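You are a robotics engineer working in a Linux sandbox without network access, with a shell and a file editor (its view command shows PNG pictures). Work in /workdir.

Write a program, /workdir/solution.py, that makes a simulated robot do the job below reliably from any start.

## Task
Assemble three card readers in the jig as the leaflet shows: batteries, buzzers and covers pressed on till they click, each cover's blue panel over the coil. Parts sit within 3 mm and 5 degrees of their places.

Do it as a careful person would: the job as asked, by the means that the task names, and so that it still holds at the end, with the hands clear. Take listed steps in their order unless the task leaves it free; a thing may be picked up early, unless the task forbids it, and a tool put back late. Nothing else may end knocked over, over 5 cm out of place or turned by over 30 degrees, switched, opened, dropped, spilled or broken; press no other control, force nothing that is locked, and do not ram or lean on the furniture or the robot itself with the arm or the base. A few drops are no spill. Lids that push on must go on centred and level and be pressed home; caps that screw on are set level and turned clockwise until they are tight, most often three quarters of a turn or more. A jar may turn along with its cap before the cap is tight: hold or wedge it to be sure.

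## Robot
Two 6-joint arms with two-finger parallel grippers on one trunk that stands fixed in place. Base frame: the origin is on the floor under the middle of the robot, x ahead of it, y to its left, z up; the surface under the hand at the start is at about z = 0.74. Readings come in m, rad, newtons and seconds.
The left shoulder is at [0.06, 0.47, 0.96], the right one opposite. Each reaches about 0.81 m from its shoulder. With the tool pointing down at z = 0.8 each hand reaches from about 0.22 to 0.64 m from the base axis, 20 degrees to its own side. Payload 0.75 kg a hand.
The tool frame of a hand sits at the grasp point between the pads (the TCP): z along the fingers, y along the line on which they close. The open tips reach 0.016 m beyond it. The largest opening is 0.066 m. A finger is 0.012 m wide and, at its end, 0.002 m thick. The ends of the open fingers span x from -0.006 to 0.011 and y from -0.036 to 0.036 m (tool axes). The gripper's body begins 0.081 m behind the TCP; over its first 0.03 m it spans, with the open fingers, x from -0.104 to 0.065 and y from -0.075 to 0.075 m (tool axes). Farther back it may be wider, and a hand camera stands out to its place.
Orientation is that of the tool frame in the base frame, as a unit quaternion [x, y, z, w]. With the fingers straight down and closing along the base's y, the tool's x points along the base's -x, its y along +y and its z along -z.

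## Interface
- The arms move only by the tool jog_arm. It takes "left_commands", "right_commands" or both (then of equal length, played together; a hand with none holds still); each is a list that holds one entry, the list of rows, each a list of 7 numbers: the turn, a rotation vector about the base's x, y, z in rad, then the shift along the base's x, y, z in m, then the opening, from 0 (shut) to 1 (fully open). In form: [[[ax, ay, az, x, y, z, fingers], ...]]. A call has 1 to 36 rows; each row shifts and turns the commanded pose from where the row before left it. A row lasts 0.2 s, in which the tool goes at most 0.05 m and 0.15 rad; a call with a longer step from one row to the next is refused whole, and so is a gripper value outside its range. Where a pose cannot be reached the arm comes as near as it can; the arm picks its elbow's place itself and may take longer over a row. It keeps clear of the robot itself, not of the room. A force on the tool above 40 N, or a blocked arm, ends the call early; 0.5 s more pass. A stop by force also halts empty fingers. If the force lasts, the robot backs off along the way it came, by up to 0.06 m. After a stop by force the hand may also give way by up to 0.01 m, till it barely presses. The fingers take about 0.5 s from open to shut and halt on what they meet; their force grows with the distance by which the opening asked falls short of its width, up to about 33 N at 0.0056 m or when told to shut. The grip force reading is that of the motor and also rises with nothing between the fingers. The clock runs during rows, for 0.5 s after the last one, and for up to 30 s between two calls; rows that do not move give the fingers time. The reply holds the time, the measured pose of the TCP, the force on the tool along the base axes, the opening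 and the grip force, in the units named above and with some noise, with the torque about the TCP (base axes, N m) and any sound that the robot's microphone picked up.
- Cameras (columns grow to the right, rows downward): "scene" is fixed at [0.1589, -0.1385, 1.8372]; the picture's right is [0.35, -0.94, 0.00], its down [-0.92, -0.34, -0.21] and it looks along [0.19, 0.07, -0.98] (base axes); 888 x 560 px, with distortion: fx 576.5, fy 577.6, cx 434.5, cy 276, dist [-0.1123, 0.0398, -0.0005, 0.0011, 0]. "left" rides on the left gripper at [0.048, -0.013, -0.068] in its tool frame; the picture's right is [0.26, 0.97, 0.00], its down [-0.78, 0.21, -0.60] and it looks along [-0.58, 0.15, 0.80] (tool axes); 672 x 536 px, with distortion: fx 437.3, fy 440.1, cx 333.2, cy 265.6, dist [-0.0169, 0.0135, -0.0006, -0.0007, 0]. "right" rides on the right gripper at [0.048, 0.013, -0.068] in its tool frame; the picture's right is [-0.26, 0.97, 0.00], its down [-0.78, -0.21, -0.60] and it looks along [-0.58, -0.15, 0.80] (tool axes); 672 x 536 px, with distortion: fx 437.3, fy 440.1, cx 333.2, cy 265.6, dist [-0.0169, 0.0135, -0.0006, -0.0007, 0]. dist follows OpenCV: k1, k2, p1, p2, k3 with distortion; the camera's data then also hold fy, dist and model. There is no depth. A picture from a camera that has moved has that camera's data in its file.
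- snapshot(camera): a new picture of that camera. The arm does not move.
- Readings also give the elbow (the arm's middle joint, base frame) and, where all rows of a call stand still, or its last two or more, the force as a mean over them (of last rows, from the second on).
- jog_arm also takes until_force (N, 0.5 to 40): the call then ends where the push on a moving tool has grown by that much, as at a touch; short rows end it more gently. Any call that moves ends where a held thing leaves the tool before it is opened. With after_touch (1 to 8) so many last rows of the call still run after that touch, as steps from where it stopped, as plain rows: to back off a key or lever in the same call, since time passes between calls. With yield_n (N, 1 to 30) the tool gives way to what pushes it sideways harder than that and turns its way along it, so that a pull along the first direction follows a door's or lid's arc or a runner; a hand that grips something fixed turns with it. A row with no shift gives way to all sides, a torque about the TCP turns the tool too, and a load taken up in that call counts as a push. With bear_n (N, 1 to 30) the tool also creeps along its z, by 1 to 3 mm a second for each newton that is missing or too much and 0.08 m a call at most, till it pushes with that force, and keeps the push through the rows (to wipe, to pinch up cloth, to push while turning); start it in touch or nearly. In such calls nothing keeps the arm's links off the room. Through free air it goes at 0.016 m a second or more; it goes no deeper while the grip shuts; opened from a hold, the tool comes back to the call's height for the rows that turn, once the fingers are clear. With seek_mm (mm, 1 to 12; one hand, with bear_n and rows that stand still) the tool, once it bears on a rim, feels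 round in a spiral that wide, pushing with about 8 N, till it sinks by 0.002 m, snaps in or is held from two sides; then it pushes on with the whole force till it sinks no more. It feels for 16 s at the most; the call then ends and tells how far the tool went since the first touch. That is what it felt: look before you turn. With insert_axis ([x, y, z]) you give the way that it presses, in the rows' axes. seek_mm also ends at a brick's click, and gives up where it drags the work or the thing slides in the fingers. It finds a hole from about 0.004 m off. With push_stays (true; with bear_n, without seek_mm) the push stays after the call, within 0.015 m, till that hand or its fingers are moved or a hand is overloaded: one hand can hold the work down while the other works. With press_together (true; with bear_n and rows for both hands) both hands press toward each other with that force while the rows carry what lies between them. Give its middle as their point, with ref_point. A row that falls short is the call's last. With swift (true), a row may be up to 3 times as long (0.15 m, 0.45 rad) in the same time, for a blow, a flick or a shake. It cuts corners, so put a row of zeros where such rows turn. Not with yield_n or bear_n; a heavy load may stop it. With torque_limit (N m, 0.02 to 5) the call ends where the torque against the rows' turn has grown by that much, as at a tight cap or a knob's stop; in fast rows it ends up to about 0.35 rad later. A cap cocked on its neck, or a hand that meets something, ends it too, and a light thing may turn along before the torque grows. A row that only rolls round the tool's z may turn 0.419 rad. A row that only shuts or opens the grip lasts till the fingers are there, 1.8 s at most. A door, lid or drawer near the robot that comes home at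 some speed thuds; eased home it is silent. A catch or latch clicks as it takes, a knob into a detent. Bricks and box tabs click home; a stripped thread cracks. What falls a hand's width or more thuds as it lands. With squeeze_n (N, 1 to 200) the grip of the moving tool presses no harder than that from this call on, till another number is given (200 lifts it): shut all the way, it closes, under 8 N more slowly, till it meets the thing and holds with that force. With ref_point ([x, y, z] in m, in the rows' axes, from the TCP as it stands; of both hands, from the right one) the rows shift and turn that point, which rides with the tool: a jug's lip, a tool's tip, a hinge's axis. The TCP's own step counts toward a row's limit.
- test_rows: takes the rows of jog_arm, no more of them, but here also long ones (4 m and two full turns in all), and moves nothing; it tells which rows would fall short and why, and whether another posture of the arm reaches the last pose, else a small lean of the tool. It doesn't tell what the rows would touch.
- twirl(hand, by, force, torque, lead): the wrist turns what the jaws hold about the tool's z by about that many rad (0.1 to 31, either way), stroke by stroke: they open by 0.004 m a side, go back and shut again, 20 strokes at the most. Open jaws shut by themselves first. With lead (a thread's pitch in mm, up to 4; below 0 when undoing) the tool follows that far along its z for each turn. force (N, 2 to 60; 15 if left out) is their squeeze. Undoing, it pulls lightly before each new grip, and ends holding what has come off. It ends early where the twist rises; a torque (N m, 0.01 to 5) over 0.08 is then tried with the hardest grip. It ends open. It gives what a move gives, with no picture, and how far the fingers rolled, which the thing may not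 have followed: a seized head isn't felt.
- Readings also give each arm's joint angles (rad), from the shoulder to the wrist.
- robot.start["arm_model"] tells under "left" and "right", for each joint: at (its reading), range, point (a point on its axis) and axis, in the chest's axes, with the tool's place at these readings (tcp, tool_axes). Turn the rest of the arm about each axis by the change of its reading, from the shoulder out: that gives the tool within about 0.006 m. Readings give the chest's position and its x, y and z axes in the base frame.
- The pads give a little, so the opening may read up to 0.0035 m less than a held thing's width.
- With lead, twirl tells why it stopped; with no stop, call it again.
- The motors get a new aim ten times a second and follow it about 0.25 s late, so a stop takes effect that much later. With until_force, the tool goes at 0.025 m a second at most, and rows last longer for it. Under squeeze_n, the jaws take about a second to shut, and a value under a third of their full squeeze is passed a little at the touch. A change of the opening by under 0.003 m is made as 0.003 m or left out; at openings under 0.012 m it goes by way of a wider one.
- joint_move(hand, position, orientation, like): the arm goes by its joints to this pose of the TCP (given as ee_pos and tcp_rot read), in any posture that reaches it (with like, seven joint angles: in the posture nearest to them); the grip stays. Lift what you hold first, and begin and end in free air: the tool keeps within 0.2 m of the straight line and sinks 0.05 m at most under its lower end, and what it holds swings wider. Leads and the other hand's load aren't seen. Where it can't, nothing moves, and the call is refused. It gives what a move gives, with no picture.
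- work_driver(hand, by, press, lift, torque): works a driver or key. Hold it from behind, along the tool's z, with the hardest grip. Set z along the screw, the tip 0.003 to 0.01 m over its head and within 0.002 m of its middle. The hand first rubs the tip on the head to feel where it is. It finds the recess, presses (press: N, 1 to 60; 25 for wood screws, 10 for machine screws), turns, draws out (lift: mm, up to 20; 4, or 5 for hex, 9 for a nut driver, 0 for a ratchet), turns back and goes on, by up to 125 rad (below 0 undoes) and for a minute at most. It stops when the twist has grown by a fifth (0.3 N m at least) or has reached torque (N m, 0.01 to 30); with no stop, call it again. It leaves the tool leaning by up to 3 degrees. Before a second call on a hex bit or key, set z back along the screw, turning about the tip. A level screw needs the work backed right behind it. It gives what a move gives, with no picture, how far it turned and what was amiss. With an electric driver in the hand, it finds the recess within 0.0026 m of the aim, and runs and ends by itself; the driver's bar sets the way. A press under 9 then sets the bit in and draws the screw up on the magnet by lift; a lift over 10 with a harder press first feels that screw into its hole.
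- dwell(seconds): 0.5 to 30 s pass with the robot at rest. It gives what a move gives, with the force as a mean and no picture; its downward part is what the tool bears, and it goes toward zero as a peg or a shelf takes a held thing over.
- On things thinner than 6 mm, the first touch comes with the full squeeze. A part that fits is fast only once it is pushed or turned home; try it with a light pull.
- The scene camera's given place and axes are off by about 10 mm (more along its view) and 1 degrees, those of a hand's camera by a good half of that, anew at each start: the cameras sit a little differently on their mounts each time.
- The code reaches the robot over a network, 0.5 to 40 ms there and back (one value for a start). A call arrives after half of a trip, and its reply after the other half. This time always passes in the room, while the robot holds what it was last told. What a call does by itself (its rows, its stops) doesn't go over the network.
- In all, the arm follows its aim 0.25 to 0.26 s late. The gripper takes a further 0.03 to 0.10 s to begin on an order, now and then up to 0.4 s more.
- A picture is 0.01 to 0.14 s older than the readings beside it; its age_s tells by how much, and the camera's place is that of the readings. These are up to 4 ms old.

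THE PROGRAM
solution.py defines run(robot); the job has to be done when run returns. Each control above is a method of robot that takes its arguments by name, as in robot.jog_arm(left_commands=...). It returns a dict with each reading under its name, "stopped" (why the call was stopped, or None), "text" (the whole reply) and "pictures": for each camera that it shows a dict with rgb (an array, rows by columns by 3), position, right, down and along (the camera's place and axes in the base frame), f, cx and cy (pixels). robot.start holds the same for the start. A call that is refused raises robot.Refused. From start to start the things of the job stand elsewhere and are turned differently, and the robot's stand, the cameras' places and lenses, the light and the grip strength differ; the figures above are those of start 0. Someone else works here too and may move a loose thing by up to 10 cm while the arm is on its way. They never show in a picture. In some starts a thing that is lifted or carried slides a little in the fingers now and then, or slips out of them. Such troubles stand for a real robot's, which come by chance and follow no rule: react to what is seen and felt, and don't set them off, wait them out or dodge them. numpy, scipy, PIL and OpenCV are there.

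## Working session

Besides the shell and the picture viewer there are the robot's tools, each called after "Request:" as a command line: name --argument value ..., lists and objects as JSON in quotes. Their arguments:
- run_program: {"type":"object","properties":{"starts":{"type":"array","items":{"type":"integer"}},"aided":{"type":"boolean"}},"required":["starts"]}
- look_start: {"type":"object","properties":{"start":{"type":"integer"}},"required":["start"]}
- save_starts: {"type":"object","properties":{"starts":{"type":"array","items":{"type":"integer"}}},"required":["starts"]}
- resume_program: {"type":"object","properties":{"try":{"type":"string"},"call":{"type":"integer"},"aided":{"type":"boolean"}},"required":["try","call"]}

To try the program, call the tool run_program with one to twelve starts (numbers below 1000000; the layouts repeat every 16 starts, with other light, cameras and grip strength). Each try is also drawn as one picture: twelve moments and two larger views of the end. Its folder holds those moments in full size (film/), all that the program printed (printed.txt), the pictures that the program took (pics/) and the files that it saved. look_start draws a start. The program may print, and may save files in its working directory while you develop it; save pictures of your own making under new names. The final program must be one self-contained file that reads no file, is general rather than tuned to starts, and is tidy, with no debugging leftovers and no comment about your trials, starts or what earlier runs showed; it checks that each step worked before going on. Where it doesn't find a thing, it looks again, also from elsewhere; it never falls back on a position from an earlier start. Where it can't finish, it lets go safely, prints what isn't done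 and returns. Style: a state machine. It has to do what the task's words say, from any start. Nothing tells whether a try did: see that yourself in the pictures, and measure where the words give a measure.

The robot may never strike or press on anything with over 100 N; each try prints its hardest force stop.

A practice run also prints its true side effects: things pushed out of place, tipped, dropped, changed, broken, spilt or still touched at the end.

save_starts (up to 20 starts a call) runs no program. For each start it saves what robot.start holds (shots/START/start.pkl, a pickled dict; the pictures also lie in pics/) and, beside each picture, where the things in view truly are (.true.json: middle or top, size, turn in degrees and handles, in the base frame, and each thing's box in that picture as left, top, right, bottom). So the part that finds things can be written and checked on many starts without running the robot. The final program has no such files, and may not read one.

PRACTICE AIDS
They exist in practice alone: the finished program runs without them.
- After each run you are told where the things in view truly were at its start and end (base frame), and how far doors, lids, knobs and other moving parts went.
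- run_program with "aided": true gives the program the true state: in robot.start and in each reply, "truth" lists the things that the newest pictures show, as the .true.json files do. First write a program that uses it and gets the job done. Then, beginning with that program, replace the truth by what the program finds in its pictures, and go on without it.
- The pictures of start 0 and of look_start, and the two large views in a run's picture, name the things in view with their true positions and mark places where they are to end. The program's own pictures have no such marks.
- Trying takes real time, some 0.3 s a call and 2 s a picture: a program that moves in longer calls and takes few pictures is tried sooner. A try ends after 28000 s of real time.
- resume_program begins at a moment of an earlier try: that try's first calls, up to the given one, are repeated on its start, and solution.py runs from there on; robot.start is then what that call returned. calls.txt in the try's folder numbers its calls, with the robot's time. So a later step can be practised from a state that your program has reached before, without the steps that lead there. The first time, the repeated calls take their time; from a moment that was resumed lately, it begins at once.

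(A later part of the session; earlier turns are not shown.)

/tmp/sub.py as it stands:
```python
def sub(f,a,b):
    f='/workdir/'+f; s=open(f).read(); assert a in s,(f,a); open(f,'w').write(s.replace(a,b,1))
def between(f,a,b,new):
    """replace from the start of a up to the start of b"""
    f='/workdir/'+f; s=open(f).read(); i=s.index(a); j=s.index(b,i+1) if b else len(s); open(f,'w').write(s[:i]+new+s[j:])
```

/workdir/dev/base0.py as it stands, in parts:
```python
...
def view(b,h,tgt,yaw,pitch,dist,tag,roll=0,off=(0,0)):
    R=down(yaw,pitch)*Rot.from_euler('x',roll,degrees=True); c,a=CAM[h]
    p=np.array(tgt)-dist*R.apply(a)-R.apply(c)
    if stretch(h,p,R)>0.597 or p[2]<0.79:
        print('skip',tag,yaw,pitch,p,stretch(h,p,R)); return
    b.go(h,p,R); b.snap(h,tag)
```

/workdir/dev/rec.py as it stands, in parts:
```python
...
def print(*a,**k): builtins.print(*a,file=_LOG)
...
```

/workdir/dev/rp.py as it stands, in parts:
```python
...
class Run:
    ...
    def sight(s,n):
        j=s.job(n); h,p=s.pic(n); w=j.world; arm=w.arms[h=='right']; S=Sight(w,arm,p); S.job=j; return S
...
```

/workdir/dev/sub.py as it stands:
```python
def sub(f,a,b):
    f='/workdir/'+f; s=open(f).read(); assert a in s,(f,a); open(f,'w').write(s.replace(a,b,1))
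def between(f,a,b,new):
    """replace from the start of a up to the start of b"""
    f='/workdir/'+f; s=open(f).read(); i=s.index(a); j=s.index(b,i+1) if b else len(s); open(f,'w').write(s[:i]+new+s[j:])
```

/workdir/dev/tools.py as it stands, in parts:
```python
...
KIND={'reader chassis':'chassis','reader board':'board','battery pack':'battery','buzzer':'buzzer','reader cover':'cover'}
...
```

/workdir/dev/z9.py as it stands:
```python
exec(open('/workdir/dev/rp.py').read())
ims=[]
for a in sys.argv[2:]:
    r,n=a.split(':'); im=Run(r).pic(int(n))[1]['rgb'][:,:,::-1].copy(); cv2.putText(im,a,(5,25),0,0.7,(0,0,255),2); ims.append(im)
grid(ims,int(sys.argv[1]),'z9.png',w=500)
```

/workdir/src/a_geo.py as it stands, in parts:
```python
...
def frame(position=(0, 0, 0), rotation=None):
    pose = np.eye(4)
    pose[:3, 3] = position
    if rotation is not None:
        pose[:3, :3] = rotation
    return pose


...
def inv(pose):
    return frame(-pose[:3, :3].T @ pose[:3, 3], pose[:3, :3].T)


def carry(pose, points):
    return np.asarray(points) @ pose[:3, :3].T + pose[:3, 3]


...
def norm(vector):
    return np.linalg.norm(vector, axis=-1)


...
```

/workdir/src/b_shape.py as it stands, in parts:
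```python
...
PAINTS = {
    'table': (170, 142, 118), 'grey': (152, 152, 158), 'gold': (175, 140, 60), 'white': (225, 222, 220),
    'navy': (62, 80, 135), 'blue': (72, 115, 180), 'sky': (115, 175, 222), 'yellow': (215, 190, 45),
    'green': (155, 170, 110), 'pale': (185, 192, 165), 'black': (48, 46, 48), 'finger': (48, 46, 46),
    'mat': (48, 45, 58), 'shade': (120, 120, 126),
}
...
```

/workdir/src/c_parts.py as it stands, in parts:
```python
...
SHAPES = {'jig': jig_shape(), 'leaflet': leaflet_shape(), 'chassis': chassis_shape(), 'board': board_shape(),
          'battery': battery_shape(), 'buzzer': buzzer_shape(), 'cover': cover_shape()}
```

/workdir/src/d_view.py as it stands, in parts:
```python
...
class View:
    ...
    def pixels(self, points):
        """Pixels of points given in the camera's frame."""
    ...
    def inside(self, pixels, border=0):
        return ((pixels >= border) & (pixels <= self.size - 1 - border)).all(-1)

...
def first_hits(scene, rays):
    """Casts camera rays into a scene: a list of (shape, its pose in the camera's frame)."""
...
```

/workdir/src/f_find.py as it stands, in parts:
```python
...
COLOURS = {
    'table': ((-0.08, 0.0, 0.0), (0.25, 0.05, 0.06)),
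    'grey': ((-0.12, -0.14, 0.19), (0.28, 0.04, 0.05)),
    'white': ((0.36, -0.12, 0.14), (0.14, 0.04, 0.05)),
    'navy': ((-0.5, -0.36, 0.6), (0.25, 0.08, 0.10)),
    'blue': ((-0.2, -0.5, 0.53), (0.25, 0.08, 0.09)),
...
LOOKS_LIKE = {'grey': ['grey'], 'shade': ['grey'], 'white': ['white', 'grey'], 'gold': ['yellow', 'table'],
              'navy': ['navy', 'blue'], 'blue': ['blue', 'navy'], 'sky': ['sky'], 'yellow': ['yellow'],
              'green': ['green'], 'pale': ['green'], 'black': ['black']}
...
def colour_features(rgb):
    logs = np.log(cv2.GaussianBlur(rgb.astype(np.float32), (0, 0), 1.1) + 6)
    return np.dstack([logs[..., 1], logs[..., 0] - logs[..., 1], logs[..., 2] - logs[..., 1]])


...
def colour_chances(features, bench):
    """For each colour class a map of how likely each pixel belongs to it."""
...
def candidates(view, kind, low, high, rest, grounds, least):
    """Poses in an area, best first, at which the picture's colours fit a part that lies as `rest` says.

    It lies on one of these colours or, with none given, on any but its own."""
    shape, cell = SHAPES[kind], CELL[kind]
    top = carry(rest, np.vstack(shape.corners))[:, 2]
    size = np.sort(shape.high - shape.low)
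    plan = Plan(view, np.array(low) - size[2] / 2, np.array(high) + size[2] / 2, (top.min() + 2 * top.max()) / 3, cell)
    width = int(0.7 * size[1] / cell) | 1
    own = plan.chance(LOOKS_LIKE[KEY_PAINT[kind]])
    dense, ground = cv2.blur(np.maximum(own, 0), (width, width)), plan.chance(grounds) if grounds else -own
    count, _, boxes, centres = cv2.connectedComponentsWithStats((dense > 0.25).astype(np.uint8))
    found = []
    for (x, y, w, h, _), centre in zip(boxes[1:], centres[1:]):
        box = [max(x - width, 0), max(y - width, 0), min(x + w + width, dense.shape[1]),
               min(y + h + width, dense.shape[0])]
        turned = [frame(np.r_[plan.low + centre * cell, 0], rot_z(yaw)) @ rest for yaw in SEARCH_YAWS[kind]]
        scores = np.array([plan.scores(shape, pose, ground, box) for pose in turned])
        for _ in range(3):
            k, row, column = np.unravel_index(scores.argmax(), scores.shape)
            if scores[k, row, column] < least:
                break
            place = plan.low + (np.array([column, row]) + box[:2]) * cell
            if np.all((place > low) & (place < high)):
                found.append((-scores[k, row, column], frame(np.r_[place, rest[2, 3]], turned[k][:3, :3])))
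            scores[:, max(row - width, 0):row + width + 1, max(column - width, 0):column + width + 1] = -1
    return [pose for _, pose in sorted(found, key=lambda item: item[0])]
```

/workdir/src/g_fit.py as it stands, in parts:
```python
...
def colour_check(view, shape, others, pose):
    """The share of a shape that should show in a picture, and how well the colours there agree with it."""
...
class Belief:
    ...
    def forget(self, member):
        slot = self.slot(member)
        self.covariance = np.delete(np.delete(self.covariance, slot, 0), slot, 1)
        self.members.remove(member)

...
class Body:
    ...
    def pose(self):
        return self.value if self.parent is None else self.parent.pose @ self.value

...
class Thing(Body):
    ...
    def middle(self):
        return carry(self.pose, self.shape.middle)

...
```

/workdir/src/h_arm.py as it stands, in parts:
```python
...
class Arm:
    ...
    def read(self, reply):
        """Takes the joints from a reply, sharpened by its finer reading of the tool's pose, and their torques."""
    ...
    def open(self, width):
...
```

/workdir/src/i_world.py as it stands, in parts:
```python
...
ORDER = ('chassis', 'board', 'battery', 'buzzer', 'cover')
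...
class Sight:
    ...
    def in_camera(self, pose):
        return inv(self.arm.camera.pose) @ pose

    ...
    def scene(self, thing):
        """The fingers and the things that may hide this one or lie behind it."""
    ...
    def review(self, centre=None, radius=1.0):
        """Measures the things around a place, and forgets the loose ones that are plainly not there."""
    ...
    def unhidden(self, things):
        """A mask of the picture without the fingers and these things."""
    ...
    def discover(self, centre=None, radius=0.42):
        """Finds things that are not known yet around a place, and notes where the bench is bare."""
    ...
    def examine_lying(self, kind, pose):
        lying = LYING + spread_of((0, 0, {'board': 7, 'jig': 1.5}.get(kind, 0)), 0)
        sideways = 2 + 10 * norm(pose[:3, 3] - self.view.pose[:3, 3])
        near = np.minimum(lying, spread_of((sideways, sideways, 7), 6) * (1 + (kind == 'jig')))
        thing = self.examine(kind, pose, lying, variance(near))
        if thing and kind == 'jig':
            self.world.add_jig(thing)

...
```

```bash
cd /workdir && export OMP_NUM_THREADS=1 OPENBLAS_NUM_THREADS=1; ./pl 021_start102 | grep -E "^\[.*(APPROACH|SEARCH|DRAG|PUT_AS)|^[a-z]+:|forget|unseen.*(chas|boar)" | cut -c1-90 | head -70 | awk '{printf "%s | ", $0}'; echo; ./pl 021_start107 | grep -E "SABOTAGE batt|new batt|does not sit|INSPECT" | sed -n 7,16p; ./pl 021_start103 | grep -A60 "SABOTAGE buzzer" | grep -v -E "^ (lower|line)" | cut -c1-130 | head -50
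```

```text
[#29 70s] SEARCH  | [#32 78s] SEARCH  | [#34 83s] SEARCH  | [#36 89s] SEARCH  | [#38 94s] SEARCH  | [#43 109s] APPROACH left chas(422,304) pitch -20 -> nest 0 cost 0.3 | [#81 147s] APPROACH left chas(470,145) pitch 5 -> spot [310.0 -20.0] cost 6.5 | [#117 200s] APPROACH right chas(309,-19) pitch 0 -> nest 1 cost 0.0 |  unseen #119 chas(309,-19) |  forget chas(309,-19) | [#119 207s] APPROACH right batt(309,-222) pitch -5 -> spot [410.0 -270.0] cost 17.7 | [#148 244s] APPROACH left chas(300,353) pitch -10 -> spot [420.0 110.0] cost 8.7 | choose: no way to bring a chassis to its place | [#199 314s] APPROACH right chas(264,-20) pitch -10 -> nest 1 cost 0.1 | bring: SABOTAGE chassis row 29/30 |  forget chas(456,-89) | [#227 351s] APPROACH left chas(420,109) pitch 0 -> spot [300.0 -20.0] cost 6.1 | [#260 405s] APPROACH right chas(301,-21) pitch 0 -> nest 2 cost 0.0 | bring: SABOTAGE chassis row 5/8 |  forget chas(457,-182) | [#288 440s] APPROACH right chas(456,-86) pitch 5 -> nest 1 cost 0.0 | [#325 480s] SEARCH  | [#331 499s] APPROACH right chas(376,-131) pitch 10 -> nest 2 cost 0.2 | [#377 549s] APPROACH right boar(313,74) pitch 15 -> nest 1 cost 0.2 | [#416 597s] SEARCH  | [#418 601s] SEARCH  | [#420 606s] SEARCH  | [#423 614s] SEARCH  | [#425 617s] SEARCH  | [#427 621s] SEARCH  | [#429 626s] SEARCH  | [#431 630s] SEARCH  | [#433 634s] SEARCH  | [#436 641s] SEARCH  | [#438 644s] SEARCH  | [#440 648s] SEARCH  | [#442 653s] SEARCH  | [#444 658s] SEARCH  | [#447 666s] SEARCH  | [#449 668s] SEARCH  | [#451 674s] SEARCH  | [#453 679s] SEARCH  | [#455 684s] APPROACH left boar(313,153) pitch 20 -> nest 0 cost 1.0 | bring: SABOTAGE board row 6/12 |  forget boar(441,31) | [#480 711s] SEARCH  | [#485 727s] APPROACH left boar(423,76) pitch -25 -> nest 0 cost 0.6 | [#525 774s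] APPROACH left boar(314,231) pitch 0 -> spot [320.0 -20.0] cost 6.0 | [#553 809s] APPROACH right boar(320,-20) pitch 0 -> nest 2 cost 0.0 |  unseen #571 chas(458,-178) |  unseen #589 chas(458,-178) | [#606 870s] APPROACH right batt(410,-270) pitch 0 -> nest 2 cost 0.0 | [#657 929s] APPROACH right batt(320,-81) pitch 0 -> nest 1 cost 0.0 | [#698 977s] APPROACH right batt(341,-467) pitch -10 -> nest 0 cost 0.1 | [#753 1041s] APPROACH right buzz(392,-392) pitch 0 -> nest 1 cost 0.3 | bring: SABOTAGE buzzer row 5/10 |  forget buzz(445,-178) | 
[#258 369s] INSPECT 
[#298 412s] INSPECT 
[#370 513s] INSPECT 
[#515 727s] INSPECT 
[#552 769s] INSPECT 
[#602 839s] INSPECT 
bring: SABOTAGE battery row 7/9
 new batt(340,105) batt q1.00 s0 z0 t0 
[#666 922s] INSPECT 
[#698 957s] INSPECT 
bring: SABOTAGE buzzer row 6/8
[#609 806s] RECOVER 
 forget buzz(474,-160)
 look #614 r: jig q0.88 s0, chas q0.62 s0, boar q0.77 s0, batt q1.00 s0, batt q0.89 s0, cove q0.97 s0, cove q0.83 s1, cove q0.88 s
 new buzz(514,-236) buzz q0.81 s0 z35 t4 FALLEN
[#614 809s] VISIT 
 unseen #616 buzz(514,-236)
 forget buzz(514,-236)
 look #616 r: jig q0.82 s1, chas q0.65 s0, boar q0.97 s1, batt q0.57 s2, cove q0.96 s0
[#616 814s] SEARCH 
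 look #618 r: leaf q1.00 s2, jig q0.89 s0, chas q0.74 s0, chas q0.68 s2, chas q0.71 s0, boar q0.87 s1, boar q0.82 s1, boar q0.78 s
 new buzz(514,-236) buzz q0.66 s1 z37 t11 FALLEN
[#618 818s] VISIT 
 unseen #620 buzz(514,-236)
 forget buzz(514,-236)
 look #620 r: jig q0.76 s3, chas q0.65 s1, boar q0.86 s2, batt q0.82 s2, cove q0.95 s0
[#620 824s] SEARCH 
 look #622 r: leaf q0.97 s0, jig q0.84 s1, chas q0.74 s1, chas q0.76 s1, chas q0.64 s0, boar q0.81 s0, boar q0.86 s0, boar q0.79 s
[#622 829s] SEARCH 
 look #624 r: leaf q1.00 s4, jig q0.80 s1, chas q0.74 s1, chas q0.78 s0, chas q0.73 s0, boar q0.85 s0, boar q0.84 s0, boar q0.88 s
 new buzz(515,-235) buzz q0.79 s1 z30 t12 FALLEN
[#624 835s] VISIT 
 unseen #626 buzz(515,-236)
 forget buzz(515,-236)
 look #626 r: jig q0.90 s1, chas q0.70 s1, boar q0.88 s2, boar q0.81 s0, batt q0.96 s0
[#626 840s] SEARCH 
 look #628 r: leaf q0.88 s2, jig q0.90 s1, chas q0.68 s1, chas q0.75 s1, chas q0.61 s1, boar q0.86 s0, boar q0.83 s1, boar q0.77 s
 new buzz(509,-227) buzz q0.63 s1 z42 t6 FALLEN
[#628 846s] VISIT 
 unseen #630 buzz(509,-227)
 forget buzz(509,-227)
 look #630 r: jig q0.82 s6, chas q0.64 s1, boar q0.79 s0, batt q0.62 s5, cove q1.00 s0
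[#630 852s] SEARCH 
 look #632 r: leaf q1.00 s0, jig q0.92 s1, chas q0.71 s1, chas q0.73 s1, chas q0.77 s1, boar q0.87 s0, boar q0.74 s0, boar q0.88 s
 new buzz(513,-237) buzz q0.87 s0 z34 t7 FALLEN
[#632 858s] VISIT 
 look #634 r: jig q0.90 s1, chas q0.70 s0, chas q0.74 s1, boar q0.89 s2, boar q0.78 s0, batt q0.97 s0, buzz q0.51 s1
 offset [37.9 -168.3 6.5 9.1 4.0 0.8]
 offset [38.1 -78.9 5.9 9.1 4.2 0.8]
 offset [38.4 11.7 6.0 9.2 4.0 0.9]
[#634 863s] APPROACH right buzz(514,-236) pitch 0 -> nest 2 cost 0.3
 unseen #636 buzz(514,-236)
 forget buzz(514,-236)
 look #636 r: jig q0.61 s1, chas q0.67 s0, chas q0.60 s1, boar q0.76 s0, boar q0.86 s1, batt q0.66 s0, batt q0.80 s0
 new buzz(513,-234) buzz q0.61 s2 z25 t6 FALLEN
[#636 867s] VISIT 
 look #638 r: jig q0.68 s0, chas q0.68 s0, chas q0.76 s0, boar q0.89 s1, boar q0.80 s1, batt q0.82 s2, batt q0.88 s1, buzz q0.46 s
 offset [-7.5 -171.1 2.0 -5.4 3.4 -2.8]
 offset [15.8 -84.8 1.5 -5.3 3.5 -2.9]
 offset [39.6 2.6 1.5 -5.3 3.4 -2.7]
```

```bash
cd /workdir && export OMP_NUM_THREADS=1 OPENBLAS_NUM_THREADS=1; ./pl 021_start102 | awk '/#377 /,/#420 /' | grep -v -E "^ (lower|line)" | cut -c1-170 | tail -14;  ./pl 021_start107 | awk '/SABOTAGE battery row 7/,/#720 /' | grep -v -E "^ (lower|line)" | cut -c1-130 | head -48; python3 dev/z9.py 4 021_start104:273 021_start106:115 021_start108:283 021_start110:572 021_start103:616 021_start103:634 021_start107:667 021_start102:416
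```

```text
 held #393 q0.70 n689 s10 [-0.0 0.8 0.9 -0.0 -3.3 1.0]
 look #393 r: boar q0.70 s10
[#393 572s] BRING 
[#394 575s] INSERT 
 look #395 r: leaf q1.00 s1, jig q0.97 s2, chas q0.79 s1
 unseen #399 leaf(614,-88)
 look #399 r: jig q0.85 s1
[#415 597s] INSPECT 
 look #416 r: chas q0.66 s3, boar q0.85 s1, leaf q1.00 s0, jig q0.93 s2, chas q0.77 s0
 offset [0.4 -0.7 0.4 -0.4 -1.1 0.1]
[#416 597s] SEARCH 
 look #418 r: leaf q1.00 s2, jig q0.79 s1, chas q0.68 s0, chas q0.69 s0, chas q0.75 s1, boar q0.74 s0, cove q0.99 s0, cove q0.98 s0, batt q0.81 s0, batt q0.93 s0, buzz q0
[#418 601s] SEARCH 
 look #420 r: leaf q1.00 s0, jig q0.78 s0, chas q0.73 s0, chas q0.71 s0, chas q0.73 s0, boar q0.93 s0, cove q1.00 s0, batt q0.97 s0, batt q1.00 s0, buzz q0.86 s0
bring: SABOTAGE battery row 7/9
[#619 867s] RECOVER 
 forget batt(338,122)
 look #624 l: 
 new batt(340,105) batt q1.00 s0 z0 t0 
[#624 871s] APPROACH right batt(340,105) pitch -25 -> nest 0 cost 0.7
 look #627 r: batt q1.00 s1
[#627 882s] GRIP 
 open 0.0 -> 30.7
 held #640 q0.77 n92 s5 [0.1 0.2 -1.4 -1.7 1.5 -0.9]
 look #640 r: batt q0.77 s5
[#640 894s] BRING 
[#641 896s] INSERT 
 look #642 r: jig q0.86 s1, chas q0.78 s0, boar q0.97 s1, batt q0.93 s0
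 held #646 q0.91 n113 s9 [1.6 -0.8 -0.9 -3.8 -6.2 -0.3]
 unseen #646 batt(528,-126)
 look #646 r: batt q0.91 s9, jig q0.85 s2, chas q0.65 s2, boar q0.96 s3
[#646 900s] BRING 
[#647 902s] INSERT 
 look #648 r: jig q0.87 s1, chas q0.76 s0, chas q0.65 s1, boar q0.99 s1, batt q0.95 s0
 unseen #652 batt(528,-126)
 look #652 r: jig q0.85 s2, chas q0.72 s2, boar q0.96 s1
 lean 7 [-0.5 -1.2 1.4] [3.0 3.1 14.7] b12 [0.0 0.0]
 lean 11 [-0.5 -1.4 1.2] [8.1 5.2 19.5] b16 [-1.0 0.1]
 lean 14 [-0.6 -2.0 0.6] [-8.3 -6.5 22.2] b20 [-2.0 0.2]
 lean 17 [-0.6 -1.6 -0.1] [4.2 2.7 26.1] b23 [-3.0 0.8]
 lean 0 [-2.6 -1.9 1.6] [-2.6 -0.9 -0.1] b-2 [0.0 0.0]
[#666 922s] INSPECT 
 look #667 r: chas q0.66 s3, batt q1.00 s6, jig q0.86 s1, chas q0.66 s0, boar q0.99 s1, batt q0.98 s0, buzz q0.54 s0
 offset [-0.2 1.6 2.7 3.3 0.2 -0.1]
[#667 922s] PRESS 
 open 0.0 -> 0.0
 lean 4 [-0.0 -0.7 2.0] [-6.8 -7.2 6.7] b5 [0.0 0.0]
 lean 7 [-0.3 -0.4 1.5] [5.0 4.8 13.7] b10 [-0.3 0.5]
 lean 10 [-0.1 -0.5 1.6] [-2.0 -1.1 14.7] b12 [-0.5 0.8]
 lean 13 [0.0 -0.6 1.5] [-4.3 -3.6 16.2] b14 [-0.8 1.1]
 lean 16 [0.3 -0.7 1.3] [-4.8 -4.5 18.6] b17 [-1.1 1.5]
 lean 2 [-2.0 2.5 1.7] [1.7 2.6 5.5] b2 [-1.6 2.0]
 lean 8 [-1.8 1.9 1.3] [8.6 7.5 11.1] b8 [-0.8 0.5]
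 lean 12 [-0.3 1.0 1.4] [3.8 2.3 14.2] b12 [-0.0 -0.6]
 lean 16 [0.4 0.3 1.2] [6.9 4.1 16.2] b14 [-0.2 -1.2]
 lean 0 [-0.6 2.3 4.2] [0.4 0.5 1.2] b-2 [0.0 0.0]
[#698 957s] INSPECT 
 look #699 r: chas q0.62 s1, batt q0.58 s5, jig q0.88 s3, chas q0.74 s1, boar q0.82 s3, boar q0.78 s1, batt q0.96 s0
 offset [1.3 6.5 11.9 13.8 4.8 -0.3]
inspect: the battery of reader 1 does not sit in its place
[#699 957s] RECOVER 
 look #700 r: leaf q1.00 s0, jig q0.89 s2, chas q0.59 s0, chas q0.73 s1, chas q0.70 s1, boar q0.80 s3, boar q0.77 s1, boar q0.77 s
```

View /workdir/v/z9.png

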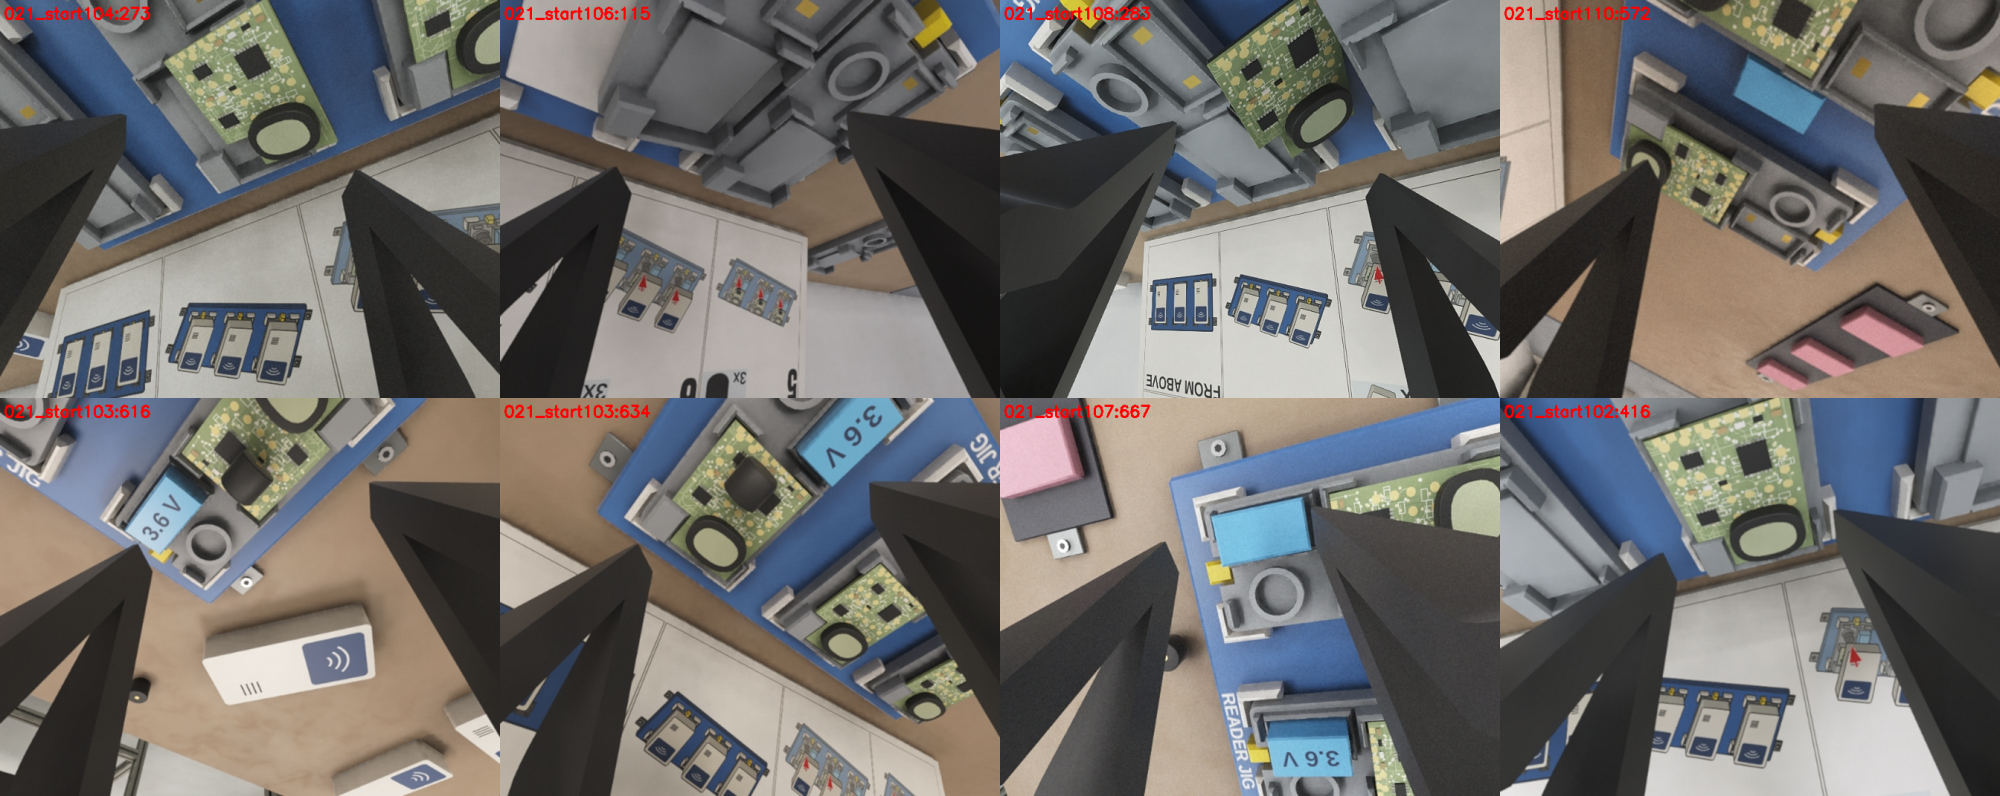

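```bash
cd /workdir && export OMP_NUM_THREADS=1 OPENBLAS_NUM_THREADS=1; ./pl 021_start102 | awk '1;/#43 /{exit}' | grep -E "look|new|forget|unseen" | sed -E 's/ q[0-9.]+ s[0-9]+//g; s/ z-?[0-9]+ t[0-9]+//' | cut -c1-100 | awk '{printf "%s |", $0}'; cat > /tmp/a.py <<'E'
exec(open('/workdir/dev/rp.py').read())
R=Run('021_start102'); out=[]
for n in R.snaps:
    if R.by[n]['state'] not in('survey','search'): continue
    S=R.sight(n) if n<460 else None
    if S is None: break
    p=carry(inv(S.view.pose),[[0.313,0.228,0.756],[0.313,0.15,0.756]]); px=S.view.pixels(p); un=S.unhidden([])
    print(n,S.arm.name[0],[(int(x),int(y),round(float(norm(q)),2),int(un[int(y),int(x)])) if S.view.inside(np.array([x,y])) else None for (x,y),q in zip(px,p)],end='; ')
E
python3 /tmp/a.py
```

```text
 look #0 l:  | new jig(477,-74) jig  | new chas(476,159) chas  | new chas(418,315) chas  | look #0 r: jig | new cove(462,-384) cove  | new cove(446,-570) cove  | new cove(341,-336) cove  | new batt(344,-469) batt  | new buzz(593,-369) buzz  | new buzz(395,-394) buzz  | look #5 l: chas | new chas(299,352) chas  | look #7 l: jig, chas, cove | new batt(322,-83) batt  | new batt(310,-223) batt  | new buzz(260,-116) buzz  | look #10 r: cove, cove, cove, batt, buzz, buzz | look #12 r: jig, cove | look #14 r: cove, cove, cove, batt, batt, buzz, buzz, buzz | look #16 r: cove, cove, buzz | look #18 r: jig, chas | look #21 l: chas | look #23 l: chas, chas | look #25 l: chas, chas | look #27 l: jig, chas, chas, chas, batt, batt, buzz | look #29 l: jig, chas, chas | look #32 r: leaf, jig, cove, buzz, buzz | look #34 r: cove, cove | look #36 r: leaf, jig | look #38 r: jig, cove, cove, cove, batt, batt, batt, buzz, buzz | look #40 r: cove, cove, batt, buzz, buzz | look #43 l: jig |5 l [(264, 122, 0.34, 1),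 (153, 92, 0.35, 1)]; 7 l [(634, 36, 0.33, 1), (524, 137, 0.31, 1)]; 10 r [None, None]; 12 r [None, None]; 14 r [None, None]; 16 r [None, None]; 18 r [None, None]; 21 l [None, None]; 23 l [(117, 181, 0.36, 0), (1, 154, 0.39, 1)]; 25 l [None, None]; 27 l [(540, 120, 0.38, 1), (467, 195, 0.36, 1)]; 29 l [None, None]; 32 r [None, None]; 34 r [None, None]; 36 r [None, None]; 38 r [None, None]; 40 r [None, None]; 327 r [None, None]; 418 r [None, None]; 420 r [None, None]; 423 l [None, None]; 425 l [None, None]; 427 l [None, None]; 429 l [(358, 299, 0.36, 1), (293, 366, 0.37, 1)]; 431 l [None, None]; 433 l [None, None]; 436 r [None, None]; 438 r [None, None]; 440 r [None, None]; 442 r [None, None]; 444 r [None, None]; 447 l [None, None]; 449 l [None, None]; 451 l [None, None]; 453 l [None, None]; 455 l [(274, 383, 0.38, 1), (212, 446, 0.42, 1)]; 
```

```bash
cd /workdir && export OMP_NUM_THREADS=1 OPENBLAS_NUM_THREADS=1; cat > /tmp/a.py <<'E'
exec(open('/workdir/dev/rp.py').read())
R=Run('021_start102'); ims=[]
_f=fit_shape
def fit_shape(*a):
    f=_f(*a)
    if f and a[1] is SHAPES['board']: print('   fit q%.2f n%d s%.1f'%(f.quality,f.count,f.surprise),np.round(colour_check(a[0],a[1],a[2],f.pose),2))
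    return f
for n in (5,7,27,429,455):
    S=R.sight(n); S.review(); S.view.clear=S.unhidden([])
    c=candidates(S.view,'board',np.array([0.2,0]),np.array([0.45,0.4]),frame([0,0,0.751]),('black','table'),0.0)
    print(n,S.arm.bench_colour,[np.round(p[:2,3]*1e3) for p in c],[np.round(p[:2,3]*1e3) for p in candidates(S.view,'board',np.array([0.2,0]),np.array([0.45,0.4]),frame([0,0,0.751]),('black','table'),0.22)])
    for p in c[:2]: S.examine_lying('board',p)
    px=np.clip(S.view.pixels(carry(inv(S.view.pose),[0.313,0.19,0.756])).astype(int),[130,100],[540,430]); sl=np.s_[px[1]-100:px[1]+100,px[0]-130:px[0]+130]
    ims.append(np.vstack([S.view.rgb[sl][:,:,::-1],(np.dstack([S.view.chances[k][sl] for k in('black','green','table')])*255).astype(np.uint8)]))
cv2.imwrite('v/a.png',cv2.resize(np.hstack(ims),None,fx=1.4,fy=1.4))
E
python3 /tmp/a.py
```

```text
5 [ 5.037  0.11  -0.148] [array([314.,  73.]), array([314., 150.]), array([346.,  32.]), array([268.,  31.])] []
   fit q0.89 n160 s0.7 [1.   0.58]
   fit q0.46 n154 s0.7 [0.95 0.38]
   fit q0.89 n169 s0.3 [1.  0.5]
   fit q0.43 n167 s0.2 [1.   0.34]
7 [ 5.085  0.11  -0.149] [array([314.,  74.]), array([313., 152.]), array([313., 230.]), array([313., 152.]), array([265., 245.]), array([354., 260.])] []
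   fit q0.91 n189 s1.0 [1.   0.59]
   fit q0.47 n222 s0.8 [1.   0.41]
   fit q0.82 n204 s0.2 [1.   0.54]
   fit q0.39 n209 s0.2 [1.   0.37]
27 [ 5.086  0.113 -0.151] [array([313.,  74.]), array([314., 230.]), array([314., 230.]), array([314., 230.]), array([313., 152.]), array([313., 152.]), array([313., 152.]), array([354., 115.])] []
   fit q0.90 n162 s0.6 [1.  0.6]
   fit q0.43 n165 s0.6 [1.   0.42]
   fit q0.84 n164 s0.3 [1.   0.54]
   fit q0.43 n165 s0.3 [1.   0.35]
429 [ 5.063  0.106 -0.149] [array([313., 152.]), array([314., 230.]), array([313., 152.]), array([313., 152.]), array([314., 230.])] []
   fit q0.84 n166 s0.2 [1.   0.54]
   fit q0.39 n167 s0.2 [1.   0.35]
   fit q0.91 n192 s0.6 [1.   0.52]
   fit q0.46 n189 s0.5 [1.   0.36]
455 [ 5.114  0.103 -0.145] [array([314., 150.]), array([314., 150.]), array([314., 228.]), array([314., 228.])] [array([314., 150.]), array([314., 150.])]
   fit q0.82 n150 s0.3 [1.   0.55]
   fit q0.37 n155 s0.2 [1.   0.36]
   fit q0.26 n40 s0.5 [0.33 0.23]
```

View /workdir/v/a.png

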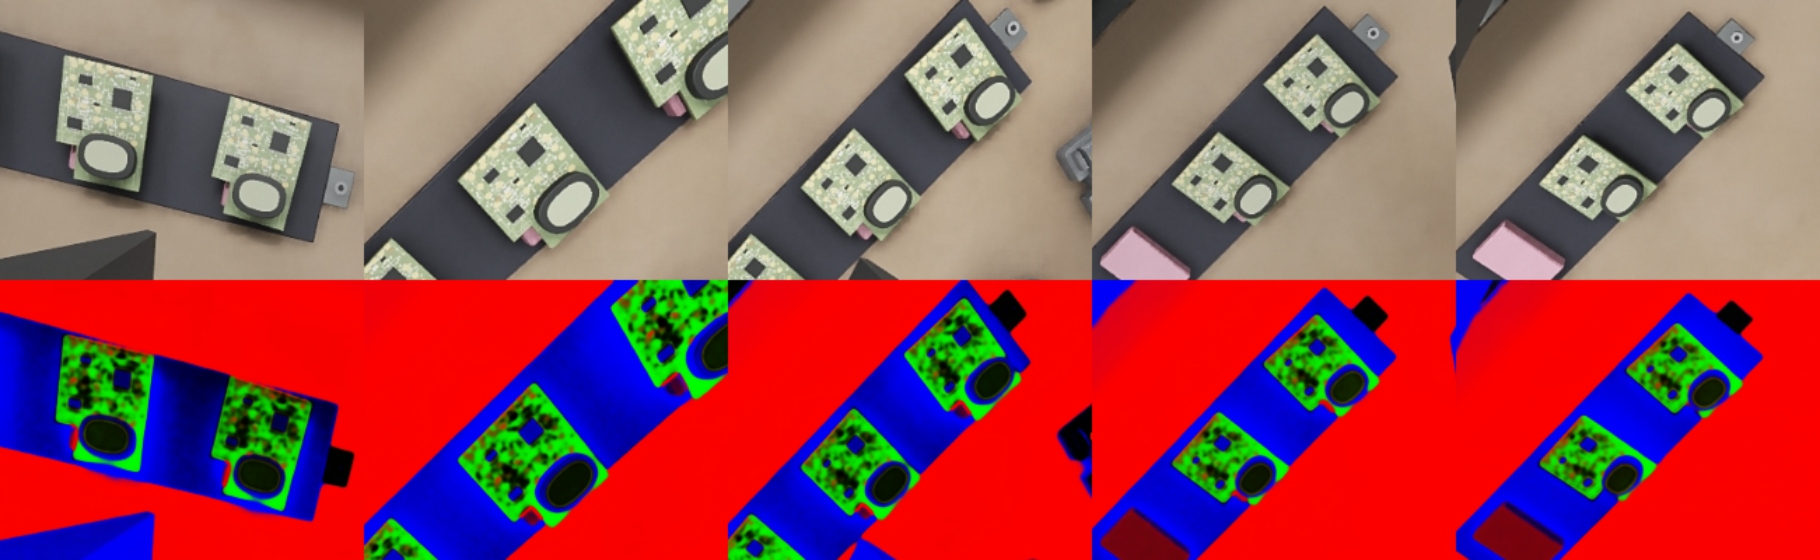

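```bash
cd /workdir && export OMP_NUM_THREADS=1 OPENBLAS_NUM_THREADS=1; cat > dev/c1.py <<'E'
# colour samples per run, camera and paint from the survey pictures (things as known at the end of the survey)
exec(open('/workdir/dev/rp.py').read())
from multiprocessing import Pool
def one(d):
    name=os.path.basename(d); R=Run(name); out=[]
    ns=[n for n in R.snaps if R.by[n]['state'] in('survey','search','find_leaflet')][:9]+[n for n in R.snaps if R.by[n]['state']=='approach'][::2]
    for n in ns:
        try: S=R.sight(n); S.review()
        except Exception as e: continue
        F=colour_features(S.view.rgb)
        for t in S.seen:
            if t.kind=='leaflet': continue
            P=S.in_camera(t.pose); corners=carry(P,np.vstack(t.shape.corners)); flat=np.clip(corners[:,:2]/np.maximum(corners[:,2:],0.02),-.8,.8)
            g=np.meshgrid(*np.linspace(flat.min(0),flat.max(0),30).T); rays=np.c_[g[0].ravel(),g[1].ravel(),np.ones(900)]
            dep,pa,no,_=first_hits([(t.shape,P)],rays); px=S.view.pixels(rays); ok=(dep<first_hits(S.scene(t),rays)[0])&S.view.inside(px,2)
            pi=np.where(ok,pa,-1).reshape(30,30).astype(np.float32); ok&=(cv2.erode(pi,np.ones((3,3)))==cv2.dilate(pi,np.ones((3,3)))).ravel()
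            c,r=np.round(px[ok]).astype(int).T
            if len(c): out.append((name,S.arm.name,n,t.kind,pa[ok],(no[ok]@S.view.pose[2,:3]),F[r,c],S.arm.bench_colour))
    return out
ds=[d for p in('019','020','021') for d in sorted(glob.glob(f'/workdir/runs/{p}_*'))]
with Pool(2) as P: res=sum(P.map(one,ds),[])
pickle.dump(res,open('/tmp/col.pkl','wb')); print(len(res))
E
time python3 dev/c1.py
```

```text
1630
real	2m21.166s
user	3m28.732s
sys	0m2.860s
```

```bash
cd /workdir && export OMP_NUM_THREADS=1 OPENBLAS_NUM_THREADS=1; cat > dev/c2.py <<'E'
exec(open('/workdir/dev/rp.py').read())
import collections
res=pickle.load(open('/tmp/col.pkl','rb')); names=list(PAINTS)
G=collections.defaultdict(lambda:collections.defaultdict(list)); B=collections.defaultdict(list)
for name,h,n,kind,pa,up,F,b in res:
    B[name,h].append(b)
    for p in np.unique(pa):
        m=(pa==p)&(up>0.9)
        if m.sum()>3: G[kind,names[p]][name,h].append(F[m]-b)
bb=np.array([np.median(v,0) for v in B.values()]); print('bench',np.percentile(bb,[0,10,50,90,100],axis=0).T)
for (kind,p),D in sorted(G.items()):
    if p not in LOOKS_LIKE or len(D)<20 or p in('gold','shade'): continue
    med=[];ag=[];keys=[]
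    for k,v in D.items():
        f=np.vstack(v)
        if len(f)<30: continue
        ch=colour_chances(f[None].astype(np.float32),np.zeros(3)); med.append(np.median(f,0)); ag.append(sum(ch[c] for c in LOOKS_LIKE[p]).mean()); keys.append(k)
    med=np.array(med); ag=np.array(ag)
    if len(ag)<5: continue
    w=np.argsort(ag)[:2]
    print('%-8s %-6s n%2d mean %s sd %s agree min/p10/p50 %.2f %.2f %.2f'%(kind,p,len(ag),np.round(med.mean(0),2),np.round(med.std(0),3),*np.percentile(ag,[0,10,50])),[(keys[i][0][9:]+keys[i][1][0],np.round(med[i],2).tolist()) for i in w])
E
python3 dev/c2.py
```

```text
bench [[ 4.649  4.753  4.858  5.038  5.137]
 [ 0.064  0.102  0.133  0.176  0.206]
 [-0.251 -0.212 -0.17  -0.144 -0.133]]
battery  sky    n56 mean [ 0.2  -0.56  0.35] sd [0.044 0.047 0.029] agree min/p10/p50 0.83 0.87 0.91 [('5r', [0.1899999976158142, -0.5799999833106995, 0.4000000059604645]), ('107l', [0.11999999731779099, -0.41999998688697815, 0.25999999046325684])]
board    black  n19 mean [-0.81 -0.13  0.15] sd [0.093 0.014 0.015] agree min/p10/p50 0.51 0.56 0.77 [('103l', [-0.6899999976158142, -0.12999999523162842, 0.14000000059604645]), ('28l', [-0.6600000262260437, -0.14000000059604645, 0.1599999964237213])]
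board    green  n59 mean [ 0.23 -0.18 -0.07] sd [0.05  0.013 0.016] agree min/p10/p50 0.61 0.82 0.89 [('107l', [0.1599999964237213, -0.12999999523162842, -0.029999999329447746]), ('27l', [0.20999999344348907, -0.14000000059604645, -0.019999999552965164])]
board    pale   n54 mean [ 0.25 -0.16  0.  ] sd [0.066 0.013 0.018] agree min/p10/p50 0.14 0.43 0.70 [('27l', [0.23999999463558197, -0.12999999523162842, 0.03999999910593033]), ('107l', [0.18000000715255737, -0.11999999731779099, 0.029999999329447746])]
buzzer   black  n49 mean [-0.82 -0.12  0.14] sd [0.053 0.014 0.018] agree min/p10/p50 0.59 0.72 0.81 [('39l', [-0.6800000071525574, -0.10000000149011612, 0.10000000149011612]), ('104r', [-0.699999988079071, -0.10999999940395355, 0.14000000059604645])]
chassis  grey   n60 mean [-0.05 -0.15  0.19] sd [0.061 0.01  0.01 ] agree min/p10/p50 0.69 0.82 0.88 [('27r', [-0.07999999821186066, -0.14000000059604645, 0.18000000715255737]), ('107r', [-0.12999999523162842, -0.12999999523162842, 0.17000000178813934])]
cover    navy   n41 mean [-0.42 -0.35  0.52] sd [0.082 0.026 0.032] agree min/p10/p50 0.60 0.76 0.81 [('39l', [-0.10999999940395355, -0.28999999165534973, 0.4699999988079071]), ('106l', [-0.3499999940395355, -0.3199999928474426, 0.47999998927116394])]
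cover    white  n44 mean [ 0.43 -0.12  0.15] sd [0.064 0.011 0.011] agree min/p10/p50 0.98 0.99 0.99 [('39l', [0.6499999761581421, -0.11999999731779099, 0.15000000596046448]), ('29l', [0.3100000023841858, -0.11999999731779099, 0.11999999731779099])]
jig      blue   n51 mean [-0.21 -0.49  0.53] sd [0.086 0.036 0.029] agree min/p10/p50 0.64 0.79 0.92 [('103l', [-0.10000000149011612, -0.3700000047683716, 0.44999998807907104]), ('107l', [-0.25, -0.4099999964237213, 0.4300000071525574])]
jig      white  n36 mean [ 0.46 -0.12  0.15] sd [0.065 0.012 0.012] agree min/p10/p50 0.96 0.99 0.99 [('106l', [0.5, -0.12999999523162842, 0.1599999964237213]), ('39l', [0.550000011920929, -0.11999999731779099, 0.15000000596046448])]
```

```bash
cd /workdir && export OMP_NUM_THREADS=1 OPENBLAS_NUM_THREADS=1; cat > dev/c3.py <<'E'
exec(open('/workdir/dev/rp.py').read())
import collections
res=pickle.load(open('/tmp/col.pkl','rb')); names=list(PAINTS)
G=collections.defaultdict(list); one=collections.defaultdict(list)
for name,h,n,kind,pa,up,F,b in res:
    for p in np.unique(pa):
        m=pa==p; G[names[p]].append(F[m]-b)
        if name=='021_start102' and h=='left': one[names[p]].append(F[m]-b)
for p,v in G.items():
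    f=np.vstack(v); q=np.percentile(f,[2,16,50,84,98],axis=0)
    print('%-6s'%p,' | '.join(' '.join('%.2f'%x for x in q[:,k]) for k in range(3)),COLOURS.get(p))
for p,v in one.items(): print('102l',p,np.round(np.percentile(np.vstack(v),[16,50,84],axis=0).T,2).tolist() if 0 else np.round(np.median(np.vstack(v),0),2))
R=Run('021_start102'); S=R.sight(27); F=colour_features(S.view.rgb)-S.arm.bench_colour
px=np.round(S.view.pixels(carry(inv(S.view.pose),[[0.305+a,0.15+b,0.7554] for a in np.linspace(-.015,.005,9) for b in np.linspace(-.015,.015,9)]))).astype(int)
print('102 green',np.round(np.percentile(F[px[:,1],px[:,0]],[16,50,84],axis=0).T,2))
# table samples
T=[]
for d in sorted(glob.glob('/workdir/runs/02[01]_*')):
    R=Run(os.path.basename(d))
    for n in R.snaps[3:12:3]:
        S=R.sight(n); F=colour_features(S.view.rgb)-S.arm.bench_colour; m=cv2.erode((S.view.chances['table']>0.3).astype(np.uint8),np.ones((5,5)))>0; T.append(F[m][::200])
q=np.percentile(np.vstack(T),[2,16,50,84,98],axis=0); print('table',' | '.join(' '.join('%.2f'%x for x in q[:,k]) for k in range(3)))
E
python3 dev/c3.py
```

```text
white  -0.05 0.25 0.42 0.49 0.56 | -0.14 -0.13 -0.12 -0.10 -0.08 | 0.08 0.12 0.14 0.16 0.17 ((0.36, -0.12, 0.14), (0.14, 0.04, 0.05))
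blue   -0.93 -0.55 -0.25 -0.12 0.05 | -0.55 -0.53 -0.48 -0.39 -0.18 | 0.25 0.48 0.53 0.56 0.59 ((-0.2, -0.5, 0.53), (0.25, 0.08, 0.09))
navy   -0.70 -0.53 -0.41 -0.15 0.30 | -0.40 -0.39 -0.34 -0.24 -0.15 | 0.23 0.37 0.51 0.56 0.59 ((-0.5, -0.36, 0.6), (0.25, 0.08, 0.1))
sky    -0.57 -0.24 0.12 0.24 0.33 | -0.66 -0.61 -0.57 -0.48 -0.35 | 0.26 0.32 0.37 0.41 0.45 ((0.15, -0.52, 0.39), (0.22, 0.09, 0.07))
gold   -0.36 -0.21 -0.09 0.03 0.30 | -0.08 -0.03 -0.01 0.03 0.06 | -0.54 -0.49 -0.28 -0.20 -0.14 None
black  -1.47 -1.18 -0.88 -0.75 -0.56 | -0.15 -0.14 -0.11 -0.05 -0.00 | -0.00 0.07 0.13 0.16 0.18 ((-1.0, -0.1, 0.17), (0.3, 0.07, 0.12))
grey   -0.80 -0.41 -0.10 0.08 0.18 | -0.17 -0.16 -0.15 -0.14 -0.11 | 0.15 0.17 0.18 0.20 0.21 ((-0.12, -0.14, 0.19), (0.28, 0.04, 0.05))
shade  -0.85 -0.48 -0.26 -0.09 0.02 | -0.17 -0.16 -0.16 -0.14 -0.12 | 0.14 0.17 0.18 0.20 0.21 None
green  -0.13 0.11 0.23 0.33 0.44 | -0.23 -0.21 -0.17 -0.13 -0.08 | -0.16 -0.11 -0.07 -0.02 0.04 ((0.1, -0.19, -0.14), (0.3, 0.06, 0.11))
pale   0.01 0.15 0.26 0.32 0.37 | -0.18 -0.17 -0.16 -0.15 -0.11 | -0.05 -0.02 -0.00 0.02 0.05 None
yellow 0.34 0.34 0.34 0.34 0.34 | -0.02 -0.02 -0.02 -0.02 -0.02 | -1.29 -1.29 -1.29 -1.29 -1.29 ((0.1, 0.02, -0.7), (0.35, 0.08, 0.3))
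102l grey [-0.03 -0.13  0.18]
102l shade [-0.05 -0.13  0.18]
102l white [ 0.31 -0.09  0.14]
102l blue [-0.37 -0.44  0.49]
102l green [ 0.06 -0.16 -0.09]
102l pale [ 0.03 -0.13 -0.03]
102l black [-0.94 -0.11  0.13]
102 green [[ 0.05  0.24  0.29]
 [-0.16 -0.15 -0.13]
 [-0.02  0.01  0.05]]
table -0.44 -0.15 -0.02 0.05 0.12 | -0.02 -0.01 0.00 0.01 0.03 | -0.04 -0.02 -0.00 0.01 0.03
```

```bash
cd /workdir && export OMP_NUM_THREADS=1 OPENBLAS_NUM_THREADS=1; cat > dev/c4.py <<'E'
# detection rate on survey pictures against the truth
exec(open('/workdir/dev/rp.py').read())
from multiprocessing import Pool
import collections
def one(d):
    name=os.path.basename(d); R=Run(name); out=[]
    for n in [n for n in R.snaps if R.by[n]['state']=='survey'][1:7]:
        S=R.sight(n); w=S.world; S.review(); T=[t for t in R.by[n]['reply'].get('truth',[]) if KIND.get(t['name']) in ORDER]
        for t in list(w.things):
            if t.loose: w.things.remove(t); w.belief.forget(t)
        w.lost=[]; un=S.unhidden([]); t0=time.process_time(); S.discover(); t0=time.process_time()-t0; used=set()
        for t in T:
            k=KIND[t['name']]; c=np.array(t['centre']); near=[th for th in w.things if th.kind==k and norm(th.middle[:2]-c[:2])<0.03]; used|=set(near)
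            r=SHAPES[k].radius*0.7; p=carry(inv(S.view.pose),c+np.array([[r,0,0],[-r,0,0],[0,r,0],[0,-r,0],[0,0,0]])); px=S.view.pixels(p)
            if S.view.inside(px,3).all() and un[px[:,1].astype(int),px[:,0].astype(int)].all() and norm(p[4])<0.46: out.append((k,bool(near),name[4:],n))
        out+=[('false '+th.kind,True,name[4:],n) for th in w.things if th.loose and th not in used]+[('cpu',t0,0,0)]
    return out
ds=[d for p in('019','020','021') for d in sorted(glob.glob(f'/workdir/runs/{p}_*'))]
with Pool(2) as P: res=sum(P.map(one,ds,1),[])
D=collections.defaultdict(list)
for r in res: D[r[0]].append(r)
for k,v in sorted(D.items()): print(k,len(v),'%.2f'%np.mean([r[1] for r in v]),' '.join('%s:%d'%(r[2][5:],r[3]) for r in v if r[1] is False or k.startswith('false'))[:200])
E
time python3 dev/c4.py; cat > /tmp/e.py <<'E'
exec(open('/workdir/dev/sub.py').read())
between('src/f_find.py',"    'table': ((-0.08","}\nLOOKS","""    'table': ((-0.08, 0.0, 0.0), (0.25, 0.045, 0.05)),
    'grey': ((-0.12, -0.14, 0.19), (0.28, 0.04, 0.045)),
    'white': ((0.38, -0.12, 0.145), (0.14, 0.04, 0.04)),
    'navy': ((-0.44, -0.34, 0.53), (0.25, 0.08, 0.09)),
    'blue': ((-0.26, -0.48, 0.53), (0.26, 0.08, 0.08)),
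    'sky': ((0.08, -0.54, 0.36), (0.26, 0.1, 0.07)),
    'yellow': ((0.1, 0.02, -0.7), (0.35, 0.08, 0.3)),
    'green': ((0.2, -0.17, -0.04), (0.2, 0.05, 0.07)),
    'black': ((-0.93, -0.1, 0.13), (0.28, 0.06, 0.09)),
""")
sub('src/f_find.py',"(dense > 0.25)","(dense > 0.15)")
E
python3 /tmp/e.py; time python3 dev/c4.py
```

```text
battery 85 1.00 
board 66 0.94 13:12 27:18 102:7 102:7
buzzer 73 1.00 
chassis 55 1.00 
cover 36 1.00 
cpu 114 1.81 
battery 85 1.00 
board 66 1.00 
buzzer 73 1.00 
chassis 55 1.00 
cover 36 1.00 
cpu 114 2.13 
real	2m45.145s
user	4m8.305s
sys	0m2.663s

real	3m4.663s
user	4m44.973s
sys	0m2.674s
```

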